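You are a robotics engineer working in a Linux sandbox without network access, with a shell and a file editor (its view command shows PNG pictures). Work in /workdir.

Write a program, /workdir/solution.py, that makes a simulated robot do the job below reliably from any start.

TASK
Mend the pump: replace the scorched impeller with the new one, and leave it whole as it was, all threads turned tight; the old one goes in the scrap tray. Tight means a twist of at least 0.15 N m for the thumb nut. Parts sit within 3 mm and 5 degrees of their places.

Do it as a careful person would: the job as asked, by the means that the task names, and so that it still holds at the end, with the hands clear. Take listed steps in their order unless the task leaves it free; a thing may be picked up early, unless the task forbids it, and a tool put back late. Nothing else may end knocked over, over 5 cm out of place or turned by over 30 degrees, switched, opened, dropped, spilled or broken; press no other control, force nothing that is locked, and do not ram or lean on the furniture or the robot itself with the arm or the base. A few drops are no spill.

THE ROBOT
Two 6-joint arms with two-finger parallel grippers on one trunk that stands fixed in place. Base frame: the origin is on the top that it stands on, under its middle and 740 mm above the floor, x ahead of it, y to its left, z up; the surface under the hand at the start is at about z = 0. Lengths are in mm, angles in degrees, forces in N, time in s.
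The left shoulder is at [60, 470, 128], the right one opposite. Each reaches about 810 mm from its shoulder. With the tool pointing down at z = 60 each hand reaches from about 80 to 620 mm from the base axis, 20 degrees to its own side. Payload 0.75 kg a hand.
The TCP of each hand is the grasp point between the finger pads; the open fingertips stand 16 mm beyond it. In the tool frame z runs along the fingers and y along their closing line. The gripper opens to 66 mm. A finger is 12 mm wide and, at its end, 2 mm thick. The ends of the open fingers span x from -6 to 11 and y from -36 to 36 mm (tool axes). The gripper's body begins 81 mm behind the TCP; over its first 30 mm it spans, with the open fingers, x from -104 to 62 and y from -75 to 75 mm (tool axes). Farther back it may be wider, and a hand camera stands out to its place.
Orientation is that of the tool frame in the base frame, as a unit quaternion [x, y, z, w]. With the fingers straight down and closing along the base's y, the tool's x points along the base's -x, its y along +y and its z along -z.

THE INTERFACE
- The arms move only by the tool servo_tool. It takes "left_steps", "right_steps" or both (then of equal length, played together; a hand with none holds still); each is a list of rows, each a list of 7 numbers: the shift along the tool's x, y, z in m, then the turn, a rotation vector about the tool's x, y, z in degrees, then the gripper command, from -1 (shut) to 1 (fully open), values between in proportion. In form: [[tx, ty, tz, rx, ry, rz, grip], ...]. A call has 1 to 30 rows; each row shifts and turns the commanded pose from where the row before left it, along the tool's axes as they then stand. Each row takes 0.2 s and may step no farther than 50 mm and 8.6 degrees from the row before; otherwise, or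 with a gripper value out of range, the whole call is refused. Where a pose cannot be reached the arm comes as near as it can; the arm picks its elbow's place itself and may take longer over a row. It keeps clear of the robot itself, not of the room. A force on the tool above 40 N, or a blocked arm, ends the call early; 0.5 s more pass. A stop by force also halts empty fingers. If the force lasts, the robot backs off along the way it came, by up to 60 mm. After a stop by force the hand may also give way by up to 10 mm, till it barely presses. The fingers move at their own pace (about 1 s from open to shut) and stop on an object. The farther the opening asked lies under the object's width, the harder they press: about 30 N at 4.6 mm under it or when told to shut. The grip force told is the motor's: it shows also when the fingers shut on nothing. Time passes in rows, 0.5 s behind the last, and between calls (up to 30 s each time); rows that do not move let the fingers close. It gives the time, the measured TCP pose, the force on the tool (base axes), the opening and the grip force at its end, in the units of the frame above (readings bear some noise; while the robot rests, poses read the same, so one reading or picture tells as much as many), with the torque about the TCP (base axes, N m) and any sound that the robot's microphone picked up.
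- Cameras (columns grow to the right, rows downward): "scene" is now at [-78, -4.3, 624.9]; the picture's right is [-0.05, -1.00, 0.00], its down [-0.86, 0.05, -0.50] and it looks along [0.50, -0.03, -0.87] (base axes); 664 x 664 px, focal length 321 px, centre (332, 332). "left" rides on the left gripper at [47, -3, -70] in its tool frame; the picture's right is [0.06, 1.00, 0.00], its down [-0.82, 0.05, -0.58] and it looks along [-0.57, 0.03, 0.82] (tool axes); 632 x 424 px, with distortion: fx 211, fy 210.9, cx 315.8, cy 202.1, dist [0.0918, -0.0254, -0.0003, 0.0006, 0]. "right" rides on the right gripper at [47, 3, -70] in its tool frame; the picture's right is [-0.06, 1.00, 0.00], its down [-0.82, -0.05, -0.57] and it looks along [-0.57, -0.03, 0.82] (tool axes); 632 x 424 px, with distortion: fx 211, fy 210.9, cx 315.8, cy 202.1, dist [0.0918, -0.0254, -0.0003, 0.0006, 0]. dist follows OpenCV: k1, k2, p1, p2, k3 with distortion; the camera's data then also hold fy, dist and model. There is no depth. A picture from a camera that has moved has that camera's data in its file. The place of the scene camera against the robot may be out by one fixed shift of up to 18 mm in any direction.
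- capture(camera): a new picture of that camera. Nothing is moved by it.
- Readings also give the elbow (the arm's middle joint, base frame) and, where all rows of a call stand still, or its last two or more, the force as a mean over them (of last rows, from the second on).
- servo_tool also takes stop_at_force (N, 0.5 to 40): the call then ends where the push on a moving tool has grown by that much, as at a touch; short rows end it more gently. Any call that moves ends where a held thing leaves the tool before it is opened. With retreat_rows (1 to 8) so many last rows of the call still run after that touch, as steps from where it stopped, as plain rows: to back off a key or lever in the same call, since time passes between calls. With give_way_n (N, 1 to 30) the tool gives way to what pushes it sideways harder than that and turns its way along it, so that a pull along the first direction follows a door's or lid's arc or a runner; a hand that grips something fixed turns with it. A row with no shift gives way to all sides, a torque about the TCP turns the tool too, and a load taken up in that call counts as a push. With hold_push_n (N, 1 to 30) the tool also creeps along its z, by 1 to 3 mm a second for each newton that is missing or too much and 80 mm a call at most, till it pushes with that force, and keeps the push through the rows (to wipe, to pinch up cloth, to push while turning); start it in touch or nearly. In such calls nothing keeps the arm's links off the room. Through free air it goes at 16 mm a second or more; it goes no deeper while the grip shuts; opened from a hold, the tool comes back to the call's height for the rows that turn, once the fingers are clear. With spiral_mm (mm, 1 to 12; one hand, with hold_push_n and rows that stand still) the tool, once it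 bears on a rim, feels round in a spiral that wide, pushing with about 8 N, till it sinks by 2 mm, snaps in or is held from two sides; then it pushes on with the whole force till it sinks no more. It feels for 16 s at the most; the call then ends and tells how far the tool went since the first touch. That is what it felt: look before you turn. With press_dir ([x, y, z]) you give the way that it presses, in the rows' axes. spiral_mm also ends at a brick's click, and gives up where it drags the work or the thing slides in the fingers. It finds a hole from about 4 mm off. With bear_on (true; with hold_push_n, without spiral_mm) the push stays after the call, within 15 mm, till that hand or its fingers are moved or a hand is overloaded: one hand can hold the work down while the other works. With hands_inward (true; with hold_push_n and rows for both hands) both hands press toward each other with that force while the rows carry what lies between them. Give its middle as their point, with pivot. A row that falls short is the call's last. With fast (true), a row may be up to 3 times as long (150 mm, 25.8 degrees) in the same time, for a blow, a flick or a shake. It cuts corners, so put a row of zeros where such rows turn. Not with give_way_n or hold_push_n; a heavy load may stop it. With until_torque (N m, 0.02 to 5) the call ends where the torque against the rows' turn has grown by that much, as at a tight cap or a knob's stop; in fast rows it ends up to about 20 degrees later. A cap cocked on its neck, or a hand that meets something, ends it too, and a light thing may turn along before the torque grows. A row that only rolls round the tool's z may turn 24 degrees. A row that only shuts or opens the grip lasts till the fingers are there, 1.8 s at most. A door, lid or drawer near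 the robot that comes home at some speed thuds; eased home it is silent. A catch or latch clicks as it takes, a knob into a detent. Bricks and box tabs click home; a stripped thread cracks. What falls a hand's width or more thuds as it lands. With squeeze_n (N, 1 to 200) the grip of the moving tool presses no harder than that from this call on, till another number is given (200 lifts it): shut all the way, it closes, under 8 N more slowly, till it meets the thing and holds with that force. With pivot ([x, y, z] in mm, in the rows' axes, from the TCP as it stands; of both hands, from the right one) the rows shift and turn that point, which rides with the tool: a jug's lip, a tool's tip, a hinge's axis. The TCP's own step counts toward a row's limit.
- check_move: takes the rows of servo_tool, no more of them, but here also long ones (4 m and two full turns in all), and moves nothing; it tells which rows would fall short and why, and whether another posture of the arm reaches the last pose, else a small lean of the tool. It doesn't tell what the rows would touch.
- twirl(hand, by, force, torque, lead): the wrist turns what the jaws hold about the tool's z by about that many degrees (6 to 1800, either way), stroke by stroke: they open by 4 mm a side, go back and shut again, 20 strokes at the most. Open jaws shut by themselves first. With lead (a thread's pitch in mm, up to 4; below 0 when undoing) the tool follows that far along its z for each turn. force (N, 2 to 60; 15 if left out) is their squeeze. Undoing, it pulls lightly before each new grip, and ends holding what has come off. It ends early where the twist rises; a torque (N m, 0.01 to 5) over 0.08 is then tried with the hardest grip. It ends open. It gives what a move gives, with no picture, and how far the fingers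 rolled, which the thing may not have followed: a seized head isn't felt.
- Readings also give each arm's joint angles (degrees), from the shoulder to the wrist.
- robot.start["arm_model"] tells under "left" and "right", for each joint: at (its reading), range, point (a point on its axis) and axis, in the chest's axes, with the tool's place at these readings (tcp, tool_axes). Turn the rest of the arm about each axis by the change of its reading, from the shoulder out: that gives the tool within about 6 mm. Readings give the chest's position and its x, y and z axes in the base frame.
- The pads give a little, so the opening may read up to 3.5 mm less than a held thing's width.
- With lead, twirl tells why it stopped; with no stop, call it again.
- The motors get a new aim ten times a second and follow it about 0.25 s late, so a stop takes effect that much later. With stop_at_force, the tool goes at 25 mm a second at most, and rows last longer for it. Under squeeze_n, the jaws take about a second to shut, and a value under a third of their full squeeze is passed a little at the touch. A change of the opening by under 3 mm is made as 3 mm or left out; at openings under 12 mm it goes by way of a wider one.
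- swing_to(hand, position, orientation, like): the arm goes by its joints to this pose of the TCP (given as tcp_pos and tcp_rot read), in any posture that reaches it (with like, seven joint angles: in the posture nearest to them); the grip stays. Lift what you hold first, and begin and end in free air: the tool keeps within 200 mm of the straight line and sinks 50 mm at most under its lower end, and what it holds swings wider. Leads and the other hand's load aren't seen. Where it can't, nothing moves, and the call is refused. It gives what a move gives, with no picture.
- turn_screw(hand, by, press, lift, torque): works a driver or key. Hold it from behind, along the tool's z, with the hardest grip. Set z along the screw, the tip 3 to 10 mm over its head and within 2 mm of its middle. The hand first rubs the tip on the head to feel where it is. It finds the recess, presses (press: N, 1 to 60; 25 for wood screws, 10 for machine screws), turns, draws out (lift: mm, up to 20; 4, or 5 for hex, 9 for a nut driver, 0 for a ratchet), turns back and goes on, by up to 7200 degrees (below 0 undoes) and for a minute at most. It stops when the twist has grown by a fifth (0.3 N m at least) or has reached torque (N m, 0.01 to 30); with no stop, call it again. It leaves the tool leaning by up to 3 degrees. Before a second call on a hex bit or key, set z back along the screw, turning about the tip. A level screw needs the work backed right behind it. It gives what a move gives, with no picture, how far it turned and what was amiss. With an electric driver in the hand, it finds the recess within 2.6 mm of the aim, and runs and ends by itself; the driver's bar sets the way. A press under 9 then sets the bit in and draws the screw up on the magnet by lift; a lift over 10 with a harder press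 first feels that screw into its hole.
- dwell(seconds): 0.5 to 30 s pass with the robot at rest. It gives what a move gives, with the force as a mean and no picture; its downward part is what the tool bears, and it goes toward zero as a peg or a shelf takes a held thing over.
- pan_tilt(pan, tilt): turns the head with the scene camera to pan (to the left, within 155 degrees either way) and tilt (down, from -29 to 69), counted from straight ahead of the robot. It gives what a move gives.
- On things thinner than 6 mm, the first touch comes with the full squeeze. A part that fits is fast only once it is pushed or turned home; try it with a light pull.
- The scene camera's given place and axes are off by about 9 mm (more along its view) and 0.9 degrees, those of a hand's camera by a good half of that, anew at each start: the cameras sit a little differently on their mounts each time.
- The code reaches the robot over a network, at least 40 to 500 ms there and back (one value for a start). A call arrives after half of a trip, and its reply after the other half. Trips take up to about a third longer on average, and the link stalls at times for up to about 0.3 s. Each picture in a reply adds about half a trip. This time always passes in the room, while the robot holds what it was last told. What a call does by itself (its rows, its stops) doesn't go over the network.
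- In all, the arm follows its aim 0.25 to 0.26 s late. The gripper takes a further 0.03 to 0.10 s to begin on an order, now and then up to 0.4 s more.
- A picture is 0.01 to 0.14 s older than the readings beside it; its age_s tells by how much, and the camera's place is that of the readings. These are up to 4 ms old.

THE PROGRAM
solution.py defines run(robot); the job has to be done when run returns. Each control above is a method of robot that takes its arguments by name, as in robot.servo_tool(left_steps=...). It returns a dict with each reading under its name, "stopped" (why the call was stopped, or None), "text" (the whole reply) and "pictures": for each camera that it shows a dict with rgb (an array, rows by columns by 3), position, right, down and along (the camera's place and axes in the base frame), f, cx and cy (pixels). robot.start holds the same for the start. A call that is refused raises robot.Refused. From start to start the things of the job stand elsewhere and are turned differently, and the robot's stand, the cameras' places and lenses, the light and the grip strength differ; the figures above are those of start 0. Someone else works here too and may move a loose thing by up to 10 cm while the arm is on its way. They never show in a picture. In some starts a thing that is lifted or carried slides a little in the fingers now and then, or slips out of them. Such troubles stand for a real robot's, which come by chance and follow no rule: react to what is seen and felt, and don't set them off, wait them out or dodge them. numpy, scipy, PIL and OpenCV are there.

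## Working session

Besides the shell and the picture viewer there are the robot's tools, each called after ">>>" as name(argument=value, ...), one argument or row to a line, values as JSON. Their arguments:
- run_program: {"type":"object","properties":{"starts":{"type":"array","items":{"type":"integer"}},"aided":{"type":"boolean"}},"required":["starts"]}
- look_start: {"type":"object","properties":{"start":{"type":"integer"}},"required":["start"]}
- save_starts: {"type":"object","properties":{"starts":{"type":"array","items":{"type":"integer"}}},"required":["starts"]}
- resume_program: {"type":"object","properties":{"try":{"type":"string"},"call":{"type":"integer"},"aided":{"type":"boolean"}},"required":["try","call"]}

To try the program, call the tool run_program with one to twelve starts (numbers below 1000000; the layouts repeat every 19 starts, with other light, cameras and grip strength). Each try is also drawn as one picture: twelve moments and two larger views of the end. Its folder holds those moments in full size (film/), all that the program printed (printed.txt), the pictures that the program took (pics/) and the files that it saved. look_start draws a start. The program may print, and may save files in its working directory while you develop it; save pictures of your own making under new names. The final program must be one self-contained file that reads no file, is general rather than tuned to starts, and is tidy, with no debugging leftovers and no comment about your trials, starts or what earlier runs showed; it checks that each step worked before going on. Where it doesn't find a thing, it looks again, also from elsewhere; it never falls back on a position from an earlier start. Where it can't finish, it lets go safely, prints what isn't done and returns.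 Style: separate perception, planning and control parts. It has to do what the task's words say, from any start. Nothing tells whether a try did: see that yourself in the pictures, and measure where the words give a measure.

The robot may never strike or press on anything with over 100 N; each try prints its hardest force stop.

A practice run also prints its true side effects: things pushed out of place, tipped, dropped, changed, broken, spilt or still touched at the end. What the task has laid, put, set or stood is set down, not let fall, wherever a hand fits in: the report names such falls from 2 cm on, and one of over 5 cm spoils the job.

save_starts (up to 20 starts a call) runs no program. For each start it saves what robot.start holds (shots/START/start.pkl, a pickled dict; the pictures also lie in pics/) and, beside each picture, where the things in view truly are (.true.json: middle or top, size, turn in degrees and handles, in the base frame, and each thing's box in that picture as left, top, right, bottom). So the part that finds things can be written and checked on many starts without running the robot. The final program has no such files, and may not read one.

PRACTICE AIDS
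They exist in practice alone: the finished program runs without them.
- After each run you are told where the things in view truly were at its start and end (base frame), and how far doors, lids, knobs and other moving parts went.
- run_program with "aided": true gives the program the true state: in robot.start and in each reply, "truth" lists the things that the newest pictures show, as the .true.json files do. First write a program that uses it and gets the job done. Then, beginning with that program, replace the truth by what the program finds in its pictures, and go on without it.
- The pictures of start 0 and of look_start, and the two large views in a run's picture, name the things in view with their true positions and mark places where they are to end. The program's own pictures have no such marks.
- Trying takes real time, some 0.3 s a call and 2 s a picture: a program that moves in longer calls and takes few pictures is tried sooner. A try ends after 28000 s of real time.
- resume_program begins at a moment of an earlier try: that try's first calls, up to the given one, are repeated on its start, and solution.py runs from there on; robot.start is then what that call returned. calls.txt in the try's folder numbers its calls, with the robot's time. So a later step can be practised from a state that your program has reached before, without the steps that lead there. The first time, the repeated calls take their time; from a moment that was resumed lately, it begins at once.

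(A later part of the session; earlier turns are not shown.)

```bash
cd /workdir && sed -n 420,720p src/6_job.py
```

```text
            if hand.load:
                hand.push([*(giving_way(hand.force) - .4 * way[:2]), 4])
            else:
                hand.push([*-.4 * way[:2], 2.5 if pull < HEAVY else 20])
        hand.move(start, step=3, free=False)
        hand.release(thing.part.opening)
        thing.seat = seat
        return False

    def recover(self):
        """After a mishap: frees the fingers and rises."""
        for hand in self.hands:
            if hand.parked:
                continue
            if not hand.load:
                hand.release(min(max(hand.gap + 10, hand.gap_order), hand.OPEN))
            for lift in (45, 25):
                if hand.reaches(raised(hand.pose, lift)):
                    hand.move(raised(hand.pose, lift), step=4, free=False)
                    break


class Repair(Bench):
    """The steps of the repair. Each starts from the world as it is, so that it can be repeated."""

    worker = None

    def steps(self):
        world = self.world
        return [('find the pump', self.begin),
                *((f'take off nut {i + 1}', self.take_off_nut, nut) for i, nut in enumerate(world.nuts)),
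                ('take off the housing', self.take_off_housing),
                ('put the scorched impeller in the tray', self.scrap_old_impeller),
                ('fit the new impeller', self.fit_new_impeller),
                ('put the housing back', self.fit_housing),
                *((f'tighten nut {i + 1}', self.fit_nut, nut, NUT_SEATS[i]) for i, nut in enumerate(world.nuts)),
                ('check the pump', self.inspect)]

    def attempt(self, step, *arguments, tries=10):
        for remaining in reversed(range(tries)):
            try:
                return step(*arguments)
            except Mishap as mishap:
                if not remaining:
                    raise
                print(f'{mishap}; trying again')
                if isinstance(mishap, Slip):
                    mishap.thing.pose = self.world.landing(mishap.thing)
                try:
                    self.recover()
                    if isinstance(mishap, PumpLost):
                        self.relocate_pump()
                    if isinstance(mishap, Askew):
                        self.park(mishap.hand)
                except Mishap as second:
                    print(second)

    def begin(self):
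        self.worker = self.survey()

    def hands_for(self, *poses):
        """The hands that can work at these poses, the one that does so most easily first."""
        poses = [raised(T, TIP + 50) for T in poses]
        hands = sorted(self.hands, key=lambda hand: -ease(hand, poses))
        return hands[:1] + [hand for hand in hands[1:] if ease(hand, poses) > 8]

    def put_aside(self, thing):
        self.park(self.fetch(thing, [self.worker]))

    # ---- nuts

    def nut_grip(self, hand, seat, way):
        """The grip at the start of a stroke (way: 1 tightens, -1 undoes), in the nut's frame."""
        middle = max((0, 180), key=lambda yaw: hand.spare(self.world.pump @ seat @ tool_at(NUT.hold, yaw))[5])
        return tool_at(NUT.hold, middle + way * STROKE / 2)

    def watch_nut(self, hand, nut):
        """Measures the nut's height over its seat."""
        view = self.see_pump(hand, unsure=nut)
        fit = track_part(view, NUT, self.world.pose_of(nut), (.5, 5, 1, 1))
        if not fit.holds(.5):
            raise Mishap('the nut is not seen on its stud')
        nut.seat = raised(nut.seat, (inv(self.world.pump) @ fit.pose)[2, 3] - nut.seat[2, 3])
        return nut.seat[2, 3] - NUT_SEATS[0][2, 3]

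    def reach_nut(self, hand, nut, grip):
        self.reach_on_pump(hand, nut, grip)
        self.close_in(hand, nut, grip, lambda: self.watch_nut(hand, nut))

    def stay_over(self, hand, nut, grip):
        height = self.watch_nut(hand, nut)
        goal = self.world.pose_of(nut) @ grip
        if abs(offset(hand.pose, goal)[5]) > 5:
            hand.move(goal)
        if not within(offset(hand.pose, goal), (1.3, 1.8, 2, 5)):
            hand.settle(goal, (.8, 1.2, 1.2, 2))
            hand.relax()
        return height

    @staticmethod
    def stroke(way, rate=24):
        """The rows of one stroke on a nut and those of the way back with open fingers."""
        ahead = [(0, 0)] + [(way * rate, 0)] * (STROKE // rate) + [(0, 0)]
        back = [(0, NUT.opening)] + [(-way * 24, NUT.opening)] * (STROKE // 24) + [(0, NUT.opening)]
        return ahead, back

    def take_off_nut(self, nut):
        """Undoes the nut till it rises no more, lifts it off and parks it."""
        hand = self.worker
        if nut.seat is not None:
            grip = self.nut_grip(hand, nut.seat, -1)
            self.reach_nut(hand, nut, grip)
            heights = []
            for _ in range(30):
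                hand.roll(2 * sum(self.stroke(-1), []))
                heights.append(self.stay_over(hand, nut, grip))
                if len(heights) > 2 and heights[-1] < heights[-3] + .3:
                    hand.settle(self.world.pose_of(nut) @ grip, FINE)
                    self.shut_on(hand, nut)
                    if self.draw_off(hand, nut, SNAG):
                        break
                    heights.clear()
            else:
                raise Trouble('a nut does not come off')
        self.put_aside(nut)

    def fit_nut(self, nut, seat):
        hand = self.worker
        grip = self.nut_grip(hand, seat, 1)
        if nut.seat is None:
            self.fetch(nut, [hand])
            hand.hold = hand.hold @ at(yaw=yaw_of(inv(hand.hold) @ inv(grip)))
            self.insert(hand, seat, depth=THREAD_LENGTH + 2, force=3)
            hand.load, nut.seat = None, raised(seat, THREAD_LENGTH)
            hand.roll(sum(self.stroke(1), []))
            hand.relax()
        else:
            self.reach_nut(hand, nut, grip)
        friction = []
        for _ in range(45):
            height = self.stay_over(hand, nut, grip)
            if height > 2:
                hand.roll(2 * sum(self.stroke(1), []))
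                continue
            ahead, back = self.stroke(1, rate=8)
            if hand.roll(ahead, until_torque=.15):
                friction.append(hand.twist)
                hand.roll(back)
                continue
            tight = self.tighten(hand, TIGHT + np.clip(np.median(friction or [0]), .04, .1))
            hand.release(NUT.opening)
            if tight:
                break
        else:
            raise Trouble('a nut does not run down its thread')
        if self.watch_nut(hand, nut) > 1.5:
            raise Trouble('a nut binds over its seat')
        hand.move(raised(hand.pose, hover_lift(NUT)), step=5)

    @staticmethod
    def tighten(hand, twist):
        for _ in range(12):
            hand.roll([(3, 0)])
            if hand.twist > twist:
                return True
        return False

    # ---- housing

    def take_off_housing(self):
        housing = self.world.housing
        if housing.seat is not None:
            self.take_from_pump(self.worker, housing, HEAVY)
        self.put_aside(housing)

    def take_from_pump(self, hand, thing, limit):
        grip = plan_grip(hand, self.world, thing)
        if grip is None:
            raise Trouble(f'the {thing.part.name} is out of reach')
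        self.reach_on_pump(hand, thing, grip)
        self.close_in(hand, thing, grip, lambda: self.see_pump(hand))
        self.shut_on(hand, thing)
        if not self.draw_off(hand, thing, limit):
            raise Mishap(f'the {thing.part.name} does not come off')

    def fit_housing(self):
        hand, housing = self.worker, self.world.housing
        if housing.seat is not None:
            self.take_from_pump(hand, housing, HEAVY)
        self.insert(self.fetch(housing, [hand]), HOUSING_SEAT, depth=2, force=7.5)
        self.leave_on_pump(hand, HOUSING_SEAT)
        self.check_seat(hand, housing)

    @staticmethod
    def leave_on_pump(hand, seat):
        thing = hand.load
        hand.release(thing.part.opening)
        thing.seat = seat
        hand.move(raised(hand.pose, hover_lift(thing.part)), step=3)

    def check_seat(self, hand, thing):
        view, pose = self.see_pump(hand, unsure=thing), self.world.pose_of(thing)
        fit = track_part(view, thing.part, pose, (2, 3, 3, 3))
        if not fit.holds(.5) or not within(offset(fit.pose, pose), (2, 2.2, 3.5, 4.5)):
            raise Mishap(f'the {thing.part.name} does not sit on its seat')

    # ---- impellers

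    def scrap_old_impeller(self):
        world, old, tray = self.world, self.world.old, self.world.tray
        if tray.pose is None:
            self.search(tray)
        if old.seat is not None:
            at_pump = self.hands_for(world.pose_of(old))
            hand = next((h for h in at_pump if h in self.hands_for(tray.pose)), self.worker)
            self.take_from_pump(hand, old, 2 * HEAVY)
        elif old.pose is not None:
            self.search(old)
        for _ in range(5):
            if world.in_tray(old):
                return
            hand = self.fetch(old, self.hands_for(tray.pose), any_grip=True)
            floor = raised(upright(tray.pose), TRAY_FLOOR)
            place = plan_discard(hand, world, floor, world.blocks(old, tray))
            if place is None:
                raise Trouble('the tray is out of reach')
            self.travel(hand, raised(place, 45) @ inv(hand.hold))
            if not self.see_tray(hand):
                self.search(tray)
            elif apart(tray.pose, floor) < 20:
                self.set_down(hand, shifted(place, tray.pose[:3, 3] + [0, 0, TRAY_FLOOR] - floor[:3, 3]))
        raise Mishap('the scorched impeller is not in the tray')

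    def see_tray(self, hand):
        view, tray = self.see_load(hand), self.world.tray
        fit = track_part(view, TRAY, upright(tray.pose), (15, 4, .5, 6), leeway=40)
        if fit.holds(.5, 15) and colour_share(view, TRAY, fit.pose) > .5:
            tray.pose = upright(fit.pose)
            return True
        return False

    def fit_new_impeller(self):
        world, new = self.world, self.world.new
        if new.seat is not None:
            self.take_from_pump(self.worker, new, 2 * HEAVY)
        hand = self.fetch(new, self.hands_for(world.pump @ IMPELLER_SEAT))
        place = plan_put(hand, world, turns_of(world.pump @ IMPELLER_SEAT, 90), [])
        if place is None:
            raise Trouble('the shaft is out of reach')
        seat = inv(world.pump) @ place
        hand.heard = ''
        self.insert(hand, seat, depth=5)
        self.leave_on_pump(hand, seat)
        self.press_home(hand, new)
        self.check_seat(hand, new)

    def inspect(self):
        """Tries every nut once more, and sees to it that the scorched impeller still lies in the tray."""
        hand = self.worker
        for nut, seat in zip(self.world.nuts, NUT_SEATS):
            self.reach_nut(hand, nut, self.nut_grip(hand, seat, 1))
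            self.shut_on(hand, nut)
            tight = self.tighten(hand, TIGHT + .03)
            hand.release(NUT.opening)
            hand.move(raised(hand.pose, hover_lift(NUT)), step=5)
            if not tight:
                self.fit_nut(nut, seat)
        self.scrap_old_impeller()

    def leave(self):
        """Puts down whatever is still held, right below the hand if need be, and takes the hands clear."""
        for hand in self.hands:
            with contextlib.suppress(Trouble):
                if hand.load:
                    self.park(hand)
            try:
                if hand.load:
                    self.lower(hand, MAT_Z - 25)
                    hand.release(hand.load.part.opening)
                if not hand.parked:
                    self.recover()
                    self.rest(hand)
            except Trouble as trouble:
                print(f'The {hand.side} hand is not clear: {trouble}.')


def run(robot):
    repair = Repair(robot)
    steps = repair.steps()
    try:
        while steps:
            repair.attempt(*steps[0][1:])
            steps.pop(0)
        print('The pump is mended.')
    except Trouble as trouble:
        print(f'Giving up: {trouble}. Not done: {"; ".join(step[0] for step in steps)}.')
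    repair.leave()
```

```bash
cd /workdir && cat src/4_control.py; cat replay.py; cat devrun.py; cat xinj.py; cat cfg.py cfg_f.py cfg_r.py
```

```text
# ========================================================================================= control

class Arm:
    """The kinematics of one arm, for its six joints that move. Joint angles are in radians."""

    MOVING = [0, 1, 3, 4, 5, 6]

    def __init__(self, start, side):
        model, chest = start['arm_model'][side], np.array(start['chest position'])
        self.side = side
        self.home = np.radians(model['at'])[self.MOVING]
        self.limits = np.radians(model['range'])[self.MOVING]
        self.limits[4, 0] = np.radians(15)      # the wrist stays bent, away from its singular posture
        self.points = np.array(model['point'])[self.MOVING] + chest
        self.axes = unit(np.array(model['axis'])[self.MOVING])
        self.span = np.linalg.norm(np.diff(self.points[[1, 2, 4]], axis=0), axis=1).sum()
        self.tool = make(Rotation.from_matrix(np.transpose(model['tool_axes'])).as_matrix(), model['tcp'] + chest)

    def forward(self, q):
        """The tool's pose and its Jacobian."""
        T, axes, points = np.eye(4), [], []
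        for axis, point, angle in zip(self.axes, self.points, q - self.home):
            axes.append(T[:3, :3] @ axis)
            points.append(apply(T, point))
            R = rot(axis * angle)
            T = T @ make(R, point - R @ point)
        T = T @ self.tool
        return T, np.vstack([np.cross(axes, T[:3, 3] - points).T, np.transpose(axes)])

    def pose(self, q):
        return self.forward(q)[0]

    def _miss(self, q, T):
        pose, J = self.forward(q)
        return np.r_[T[:3, 3] - pose[:3, 3], rotvec(T[:3, :3] @ pose[:3, :3].T)], J

    def inverse(self, T, q):
        """The joint angles near q that come closest to pose T."""
        weight = np.array([1, 1, 1, 200, 200, 200.])
        for _ in range(30):
            miss, J = self._miss(q, T)
            J = J * weight[:, None]
            step = np.linalg.solve(J.T @ J + np.eye(6), J.T @ (miss * weight))
            q = q + step * .3 / max(.3, abs(step).max())
            if abs(step).max() < 1e-6:
                break
        return q

    def solve(self, T):
        """Joint angles for T in the usual posture, and how many degrees the joints have to spare."""
        q = self.inverse(T, self.home)
        q[5] = (q[5] + np.pi) % (2 * np.pi) - np.pi
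        spare = np.degrees(np.minimum(q - self.limits[:, 0], self.limits[:, 1] - q))
        return q, spare if abs(offset(self.pose(q), T)).max() < .5 else np.full(6, -1.)

    def measured(self, reply):
        """The joint angles, sharpened by the finer reading of the tool's pose."""
        q = np.radians(reply[self.side + '_joint angles'])[self.MOVING]
        T = make(Rotation.from_quat(reply[self.side + '_tcp_rot']).as_matrix(), reply[self.side + '_tcp_pos'])
        miss, J = self._miss(q, T)
        weight = 1 / np.array([.05, .05, .05, 6e-4, 6e-4, 6e-4]) ** 2
        return q + np.linalg.solve(J.T @ (J * weight[:, None]) + np.eye(6) / 6e-4 ** 2, J.T @ (weight * miss))


class Hand:
    """Moves one hand, and makes up for its soft, sticking joints and for the errors of its readings.

    read is the tool's pose as the motors tell it and aim the pose commanded; pose is where the
    fingers truly are, as last corrected by sight.
    """

    SLACK = np.radians([.18, 1., .42, .13, .18, .15])      # each joint trails its aim by this much
    SAG = np.radians([0, -.65, .2, 0, -.1, 0])             # and needs this lead to bear the arm
    JITTER = np.radians([.08, .15, .18, .1, .13, .12])     # and ends a move this far off
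    JOINT_SETS = [np.array(s, bool) for s in itertools.product((0, 1), repeat=6)][1:]
    OPEN = 66.
    FULL_SQUEEZE = 200

    def __init__(self, robot, side):
        self.robot, self.side, self.arm = robot, side, Arm(robot.start, side)
        self.outward = 1 if side == 'left' else -1
        self.load = self.hold = None        # the thing in the fingers and its pose in the tool's frame
        self.heard = ''
        self._note(robot.start)
        self.aim, self.bias, self.gap_order = self.read, self.SAG, self.OPEN
        self.mount = inv(self.read) @ View(robot.start['pictures'][side]).pose
        self.shift, self.turn = np.zeros(3), np.eye(3)
        self.calibrated = self.parked = False

    @property
    def pose(self):
        return make(self.turn @ self.read[:3, :3], self.read[:3, 3] + self.shift)

    @property
    def load_pose(self):
        return self.pose @ self.hold

    @property
    def blocked(self):
        return abs(self.force[2]) > 9 or np.hypot(*self.force[:2]) > 13

    def _as_read(self, T):
        return make(self.turn.T @ T[:3, :3], T[:3, 3] - self.shift)

    def correct(self, pose):
        """Takes this to be where the tool truly is."""
        self.shift, self.turn = pose[:3, 3] - self.read[:3, 3], pose[:3, :3] @ self.read[:3, :3].T

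    def spare(self, T):
        """How many degrees each joint has to spare at pose T; below zero if T is out of reach."""
        return self.arm.solve(self._as_read(T))[1]

    def reaches(self, *poses):
        return all(self.spare(T).min() > 6 for T in poses)

    def roll_to(self, T):
        """By how many degrees the wrist has to roll to get to pose T."""
        return abs(np.degrees(self.arm.solve(self._as_read(T))[0][5] - self.q[5]))

    def look(self, hide_fingers=True):
        view = View(self.robot.capture(camera=self.side)['pictures'][self.side])
        view.pose = self.pose @ self.mount
        if hide_fingers:
            view.hide_fingers(self.pose, self.gap)
        return view

    def calibrate(self):
        """Finds how the camera sits against the fingers, from pictures of them at three gaps."""
        sights = []
        for gap in (14, 40, self.OPEN):
            self.grip(gap)
            view = self.look(hide_fingers=False)
            view.pose = self.mount
            sights.append((view, self.gap))
        fingers = find_fingers(sights)
        self.calibrated = fingers.holds(.6)
        if self.calibrated:
            self.mount = inv(fingers.pose) @ self.mount

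    def _note(self, reply):
        self.q = self.arm.measured(reply)
        self.read = self.arm.pose(self.q)
        self.gap = reply[self.side + '_finger_gap']
        self.force = np.array(reply[self.side + '_wrist_force'])
        self.twist = reply[self.side + '_torque'][2]
        self.heard += ''.join(line for line in reply['text'].split('\n') if line.startswith('heard'))

    def _send(self, rows, **options):
        """Plays rows of (shift, turn, gap) in the tool's axes. Gives False if a stop on torque ended them."""
        self.parked = False
        for first in range(0, len(rows), 30):
            steps, aim = [], self.aim
            for shift, turn, gap in rows[first:first + 30]:
                steps.append([float(x) for x in (*np.round(np.divide(shift, 1000), 4), *turn, gap / 33 - 1)])
                aim = aim @ make(rot(np.radians(turn)), shift)
            try:
                reply = self.robot.servo_tool(**{self.side + '_steps': steps}, **options)
            except self.robot.Refused as refusal:
                raise Mishap(f'a move was refused: {refusal}')
            self._note(reply)
            cut_short = reply['stopped'] or 'out of reach' in reply['text']
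            self.aim, self.bias = (self.read, self.SAG) if cut_short else (aim, self.bias)
            if self.load and self.gap < min(self.load.part.gaps) - 6:
                lost, self.load = self.load, None
                lost.pose = self.pose @ self.hold
                raise Slip(lost)
            if cut_short and 'until_torque' in options:
                return False
            if cut_short:
                raise Mishap(f'the {self.side} arm was stopped: {reply["stopped"] or "out of reach"}')
        return True

    def _play(self, aims):
        rows, aim = [], self.aim
        for goal in aims:
            for T in between(aim, goal, 45, 8):
                step = inv(aim) @ T
                shift, turn = np.round(step[:3, 3], 1), np.round(np.degrees(rotvec(step[:3, :3])), 2)
                rows.append((shift, turn, self.gap_order))
                aim = aim @ make(rot(np.radians(turn)), shift)
        self._send(rows)

    def route(self, T, step=20):
        """The poses on the straight way to T, with the wrist rolling within its range."""
        goal, spare = self.arm.solve(self._as_read(T))
        if spare.min() < 2:
            raise Mishap(f'the {self.side} arm cannot reach its goal')
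        start, way = self.pose[:3, 3], T[:3, 3] - self.pose[:3, 3]
        turn = max(np.degrees(abs(goal - self.q)[[0, 3, 4, 5]].max()), np.linalg.norm(offset(self.pose, T)[3:]))
        n = int(np.ceil(max(np.linalg.norm(way) / step, turn / 7, 1)))
        return [make(self.turn @ self.arm.pose(self.q + t * (goal - self.q))[:3, :3], start + t * way)
                for t in np.arange(1, n + 1) / n]

    def follow(self, poses, free=True):
        """Runs through the poses, each joint's aim leading by its slack. free: nothing will be touched."""
        path = [self.q]
        for T in poses:
            path.append(self.arm.inverse(self._as_read(T), path[-1]))
        aims, lead = [], np.zeros(6)
        for i in range(1, len(path)):
            ahead = path[min(i + 1, len(poses))] - path[i - 1]
            lead = np.where(abs(ahead) > 2e-4, np.sign(ahead) * self.SLACK, lead)
            if i == 1 and len(poses) > 1:
                aims.append(self.arm.pose(path[0] + self.bias + .8 * lead))
            aims.append(self.arm.pose(path[i] + self.bias + lead))
        self._play(aims)
        if free:
            self.bias = self.bias + .3 * np.clip(path[-1] - self.q, -.03, .03)

    def move(self, T, step=20, free=True):
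        self.follow(self.route(T, step), free)

    def settle(self, T, tolerance, tries=10):
        """Nudges the joints that help most, till the tool is at T within the tolerance or is blocked."""
        scale = np.repeat(tolerance, [2, 1, 2, 1])
        for _ in range(tries):
            if self.blocked or within(offset(self.pose, T), tolerance):
                break
            miss = offset(self.read, self._as_read(T)) / scale
            J = self.arm.forward(self.q)[1] * (np.repeat([1, 180 / np.pi], 3) / scale)[:, None]
            options = []
            for joints in self.JOINT_SETS:
                step = np.zeros(6)
                step[joints] = np.linalg.lstsq(J[:, joints], miss, rcond=None)[0]
                left_over = ((miss - J @ step) ** 2).sum() + .3 * ((J * self.JITTER)[:, joints] ** 2).sum()
                options.append((left_over, step))
            step = min(options, key=lambda option: option[0])[1]
            goal = self.q + step
            self._play([self.arm.pose(goal + self.bias + .8 * np.sign(step) * self.SLACK)])
            self.bias = self.bias + .5 * np.clip(goal - self.q, -.02, .02)

    def push(self, shift, turn=(0, 0, 0)):
        """Shifts the aim and turns it about the load's foot. Gives how far the tool followed in height."""
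        before, R = self.pose[2, 3], rot(np.radians(turn))
        lever = self.pose[:3, 3] - self.load_pose[:3, 3] if self.load else np.zeros(3)
        self._play([make(R @ self.aim[:3, :3], self.aim[:3, 3] + shift + R @ lever - lever)])
        return abs(self.pose[2, 3] - before)

    def relax(self):
        """Takes the aim back to where the tool is, so that it presses on nothing."""
        self._play([self.arm.pose(self.q + self.bias)])

    def roll(self, steps, **options):
        """Rolls about the tool's axis by steps of (angle, gap)."""
        done = self._send([((0, 0, 0), (0, 0, angle), gap) for angle, gap in steps], **options)
        self.gap_order = steps[-1][1]
        return done

    def grip(self, gap, squeeze=FULL_SQUEEZE):
        self.roll([(0, gap)], squeeze_n=squeeze)

    def release(self, opening):
        self.relax()
        self.load = None
        self.grip(opening)


"""Replays the pictures of housing insertions through see_pump, compares with the truth."""
import sys,glob,pickle,lv,numpy as np
import prog
from prog import *
np.set_printoptions(precision=1,suppress=True,linewidth=190)
CONST={k:v for k,v in vars(prog).items() if isinstance(v,Part)}
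def thaw(v,memo):
    if isinstance(v,list): return [thaw(x,memo) for x in v]
    if isinstance(v,tuple) and v and isinstance(v[0],str):
        if v[0]=='@robot': return None
        if v[0]=='@const': return CONST[v[1]]
        if v[0]=='@ref': return memo[v[1]]
        if v[0]=='@obj':
            o=memo[v[2]]=object.__new__(getattr(prog,v[1]));o.__dict__.update({k:thaw(x,memo) for k,x in v[3].items()});return o
    return v
def state(run,step): return thaw(pickle.load(open(f'runs/{run}/cp{step}.pkl','rb'))[1],{})
if __name__=='__main__':
  for d in sorted(glob.glob('runs/'+sys.argv[1])):
    run=d[5:]
    if not glob.glob(d+'/cp8.pkl'): continue
    L=lv.load(run);b=state(run,7);h=b.worker;w=b.world
    idx=[i for i,l in enumerate(L) if 'fit_housing>insert' in l['where']]
    h.load=w.housing;w.housing.pose=None;E=[]
    for k,i in enumerate(idx):
        l=L[i];h.q=l['q'];h.read=h.arm.pose(h.q);h.gap=l['gap']
        if k==0: h.correct(l['pose']);h.hold=l['hold']
        def look(l=l):
            v=View(lv.pic(l));v.pose=h.pose@h.mount;v.hide_fingers(h.pose,h.gap);return v
        h.look=look
        b.see_pump(h,leeway=40 if k==0 else 0)
        t={x['name']:x for x in l['truth']};m=t.get('pump motor');hs=t['pump housing']
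        if m is None: continue
        M=at(*m['centre'][:2],0,m['yaw']+90)
        true=apply(inv(M),hs['centre'])+[.7,0,0]
        est=apply(inv(w.pump)@h.load_pose,[-6.2,0,28.1])
        if est[2]-28.1>118 and est[2]-28.1<135: E.append(est-true)
    E=np.array(E);print(run,len(E),'mean',E.mean(0),'max',abs(E).max(0),flush=True)


# ---------------------------------------------------------------- dev harness
import pickle, glob, sys, time, traceback
np.set_printoptions(precision=2, suppress=True, linewidth=200)
LOG, CALLS = [], []
TRACE = open('trace.txt', 'w')
class Rec:
    def __init__(s, robot): s._r = robot; s.n = 0; s.t = 0; s.start = robot.start; s.Refused = robot.Refused; s.truth = None
    def __getattr__(s, name):
        if name.startswith('_'): raise AttributeError(name)
        def f(**k):
            r = getattr(s._r, name)(**k); s.n += 1; s.t = r.get('t', s.t)
            CALLS.append((s.n, name, k, {a: b for a, b in r.items() if a not in ('pictures', 'truth')}))
            if name == 'capture':
                p = dict(r['pictures'][k['camera']]); p['rgb'] = cv2.imencode('.png', p['rgb'])[1]
                LOG.append(dict(n=s.n, cam=k['camera'], pic=p, truth=r.get('truth'), fits=[], where=where()))
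                s.truth = r.get('truth')
            extra = [l for l in r['text'].split('\n') if l and not l.startswith(('left', 'right', 'chest', 'head', 't:'))]
            if name == 'servo_tool' and (extra or r['stopped']): say('REPLY', r['stopped'], extra)
            return r
        return f
ROBOT = None
def where():
    return '>'.join(f.name for f in traceback.extract_stack() if f.filename == where.__code__.co_filename and f.name not in ('where', 'f', 'run', 'attempt', 'w', '<lambda>', 'look', 'devmain'))
def say(*a): print(f'[{ROBOT.n} t{ROBOT.t:.0f} p{len(LOG) - 1}]', *a, file=TRACE, flush=True)
def six(T): return np.r_[T[:3, 3], np.degrees(rotvec(T[:3, :3]))]
def spy(owner, name, before=None, after=None):
    g = owner[name] if isinstance(owner, dict) else getattr(owner, name)
    static = not isinstance(owner, dict) and isinstance(owner.__dict__.get(name), staticmethod)
    def w(*a, **k):
        b = before(*a, **k) if before else None
        r = g(*a, **k)
        if after: after(r, b, *a, **k)
        return r
    if isinstance(owner, dict): owner[name] = w
    else: setattr(owner, name, staticmethod(w) if static else w)
def logfit(kind, view, fit, name, ref=None, shape=None):
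    if LOG and fit.pose is not None:
        LOG[-1]['fits'].append(dict(kind=kind, name=name, cam=view.pose.copy(), pose=fit.pose, ref=ref, share=fit.share, count=fit.count, pix=outline(view, shape, fit.pose)[1].astype(np.float32)))
    say('   ', kind, name, round(fit.share, 2), fit.count, '' if fit.pose is None else offset(ref, fit.pose) if ref is not None else six(fit.pose))
G = globals()
spy(G, 'track_pump', after=lambda r, b, v, s, p, leeway=0: logfit('pump', v, r, leeway, p, s))
spy(G, 'track_part', after=lambda r, b, v, part, p, *a, **k: logfit('track', v, r, part.name, p, part.shape))
spy(G, 'find_part', after=lambda r, b, v, part, p: logfit('find', v, r, part.name, None, part.shape))
spy(G, 'find_pump', after=lambda r, b, v, s, *a: logfit('findpump', v, r, '', None, s))
spy(G, 'colour_share', after=lambda r, b, *a: say('    colour', round(r, 2)))
spy(G, 'find_fingers', after=lambda r, b, *a: say('fingers', round(r.share, 2), six(r.pose)))
spy(G, 'plan_set_down', after=lambda r, b, h, w, s, *a: say('parking', s[:3, 3], None if r is None else round(tilt_of(r))))
def hs(h): return f'{h.side[0]} tip {apply(h.pose, [0, 0, TIP])} F{h.force} gap {h.gap}'
def lookafter(v, b, h, **k): LOG[-1].update(pose=h.pose, mount=h.mount, gap=h.gap, hold=h.hold if h.load else None, q=h.q)
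spy(Hand, 'look', after=lookafter)
spy(Hand, 'settle', before=lambda h, *a, **k: ROBOT.n, after=lambda r, b, h, T, *a, **k: say('  settle', ROBOT.n - b, offset(T, h.pose), h.force))
spy(Hand, 'follow', after=lambda r, b, h, P, *a, **k: say('  follow', len(P), hs(h), 'err', offset(P[-1], h.pose)[:3], 'j', np.degrees(h.q).round()))
spy(Hand, 'push', after=lambda r, b, h, d, t=(0, 0, 0): say("  push", np.array(d), np.array(t), hs(h)))
spy(Hand, 'roll', after=lambda r, b, h, s, **k: say('  roll', len(s), s[-1], r, 'twist', h.twist, hs(h)))
spy(Repair, 'watch_nut', after=lambda r, b, *a: say('  nut height', round(r, 2)))
def load_err(s, h):
    T = [t for t in ROBOT.truth or [] if 'centre' in t]; m = [t for t in T if t['name'] == 'pump motor']; c = [t for t in T if h.load.part.name in t['name']]
    if not m or not c: return ''
    est = apply(inv(s.world.pump) @ h.load_pose, [-6.2, 0, 28.1] if h.load.part is HOUSING else [0, 0, h.load.part.height / 2])
    true = [apply(inv(at(*m[0]['centre'][:2], 0, m[0]['yaw'] + 90)), t['centre']) + [.7, 0, 0] for t in c]
    return 'err ' + str(min((est - t for t in true), key=np.linalg.norm).round(1))
spy(Bench, 'see_pump', after=lambda r, b, s, h, *a, **k: h.load and say('  load', (inv(s.world.pump) @ h.load_pose)[:3, 3], 'tilt', round(tilt_of(h.load_pose), 1), load_err(s, h)))
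for n in ('engage', 'search', 'pick_up', 'park', 'set_down', 'insert', 'press_home', 'close_in', 'draw_off', 'recover', 'leave_on_pump', 'rest'):
    spy(Repair if n in Repair.__dict__ else Bench, n, before=lambda *a, n=n, **k: say(n.upper()))
_print = print
def print(*a, **k):
    _print(*a, **k)
    if 'file' not in k: say('PRINT', *a); _print(f'   (call {ROBOT.n}, pic {len(LOG) - 1})')
CONST = {k: v for k, v in G.items() if isinstance(v, Part)}
def freeze(v, memo):
    if isinstance(v, Rec): return ('@robot',)
    if isinstance(v, Part): return ('@const', [k for k in CONST if CONST[k] is v][0])
    if isinstance(v, list): return [freeze(x, memo) for x in v]
    if type(v).__name__ in ('Repair', 'World', 'Thing', 'Hand', 'Arm'):
        if id(v) in memo: return ('@ref', id(v))
        memo.add(id(v)); return ('@obj', type(v).__name__, id(v), {k: freeze(x, memo) for k, x in v.__dict__.items()})
    return v
def thaw(v, memo):
    if isinstance(v, list): return [thaw(x, memo) for x in v]
    if isinstance(v, tuple) and v and isinstance(v[0], str):
        if v[0] == '@robot': return ROBOT
        if v[0] == '@const': return CONST[v[1]]
        if v[0] == '@ref': return memo[v[1]]
        if v[0] == '@obj':
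            o = memo[v[2]] = object.__new__(G[v[1]]); o.__dict__.update({k: thaw(x, memo) for k, x in v[3].items()}); return o
    return v
def truth_line():
    return '; '.join(f"{t['name'][-9:]} {t['centre']} y{t['yaw']} t{t['tilt']}" for t in ROBOT.truth or [] if 'centre' in t and t['name'] not in ('pump leaflet', 'pump job board'))
def run(robot):
    global ROBOT
    ROBOT = Rec(robot); first = 0; t0 = time.time()
    if RESUME:
        def miss(c):
            n = pickle.load(open(f'/workdir/runs/{c[0]}/cp{c[1]}.pkl', 'rb'))[0]
            r = [x for x in pickle.load(open(f'/workdir/runs/{c[0]}/calls.pkl', 'rb')) if x[0] == n][0]
            if r[1] != 'capture': return abs(r[3]['t'] - robot.start.get('t', 1e9))
            l = [l for l in pickle.load(open(f'/workdir/runs/{c[0]}/log.pkl', 'rb')) if l['n'] == n][0]
            p = robot.start['pictures'].get(l['cam'])
            return np.linalg.norm(np.subtract(l['pic']['position'], p['position'])) if p else 1e9
        name, first, last, *faults = min(RESUME, key=miss) if len(RESUME) > 1 else RESUME[0]
        G['LAST'] = last; _print('RESUMING', name, first)
        if 'FAULT' in G: FAULT[0] = faults
        ROBOT.n, state = pickle.load(open(f'/workdir/runs/{name}/cp{first}.pkl', 'rb')); repair = thaw(state, {}); repair.world.__dict__.setdefault('snags', [])
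        for h in repair.hands: h.arm.limits[4, 0] = np.radians(15)
    else: repair = Repair(ROBOT)
    try:
        for i, step in enumerate(repair.steps()[:LAST]):
            if i < first: continue
            pickle.dump((ROBOT.n, freeze(repair, set())), open(f'cp{i}.pkl', 'wb'))
            say('=====', i, step[0], truth_line()); _print(i, step[0], 'call', ROBOT.n, end=' | ')
            repair.attempt(*step[1:], tries=TRIES)
        pickle.dump((ROBOT.n, freeze(repair, set())), open(f'cp{i + 1}.pkl', 'wb'))
        print('DONE', ROBOT.t, round(time.time() - t0))
    except Trouble as e:
        print('GIVING UP', e); say(traceback.format_exc())
    finally:
        pickle.dump(LOG, open('log.pkl', 'wb')); pickle.dump(CALLS, open('calls.pkl', 'wb'))
    if LEAVE: repair.leave()
# ---- fault injection: each process takes the next job of the list
import os
def take_ticket():
    for i in range(100):
        try: os.close(os.open(f'/workdir/inj/{i}', os.O_CREAT | os.O_EXCL)); return i
        except FileExistsError: pass
STEP = [0]
_attempt = Repair.attempt
def attempt(self, step, *a, **k):
    STEP[0] = [i for i, s in enumerate(self.steps()) if s[1] == step and (len(s) < 3 or s[2] is a[0])][0]
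    if FAULT[0] is None: FAULT[0] = list(FAULTS[take_ticket() % len(FAULTS)]); _print('FAULT', FAULT[0])
    for f in list(FAULT[0]):
        if f[0] == 'belief' and f[1] == STEP[0]:
            FAULT[0].remove(f); w = self.world; say('INJECT', f)
            if f[2] == 'pump': w.pump = shifted(w.pump, [*f[3], 0])
            else: t = w.nuts[int(f[2])] if f[2] in '012' else getattr(w, f[2]); t.pose = shifted(t.pose, [*f[3], 0])
    return _attempt(self, step, *a, **k)
Repair.attempt = attempt
FAULT = [None]
_travel = Bench.travel
def travel(self, hand, goal, *ignored):
    for f in FAULT[0] or []:
        if f[0] == 'drop' and f[1] == STEP[0] and hand.load:
            FAULT[0].remove(f); way = plan_way(hand, goal, self.world.blocks(hand.load, *ignored))
            hand.follow(way[:max(1, int(len(way) * f[2]))]); say('INJECT', f, hand.load_pose[:3, 3])
            self_gap = hand.gap; load, hand.load = hand.load, None; hand.grip(self_gap + 5); hand.load = load; hand.grip(0)
    return _travel(self, hand, goal, *ignored)
Bench.travel = travel
RESUME, LAST, TRIES, LEAVE = None, 99, 10, True
FAULTS = [[('drop', 1, .6)], [('drop', 4, .7)], [('drop', 5, .5)], [('drop', 6, .5)], [('drop', 7, .5)], [('drop', 8, .6)], [('drop', 9, .4)],
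          [('drop', 2, .4)], [('drop', 4, .4)], [('drop', 6, .8)], [('drop', 7, .8)], [('drop', 3, .8), ('drop', 5, .7)]]
LAST, TRIES, LEAVE = 99, 6, False
RESUME = [('052_start111', 6, 7), ('045_start98', 6, 7), ('036_start71', 6, 7)]
```

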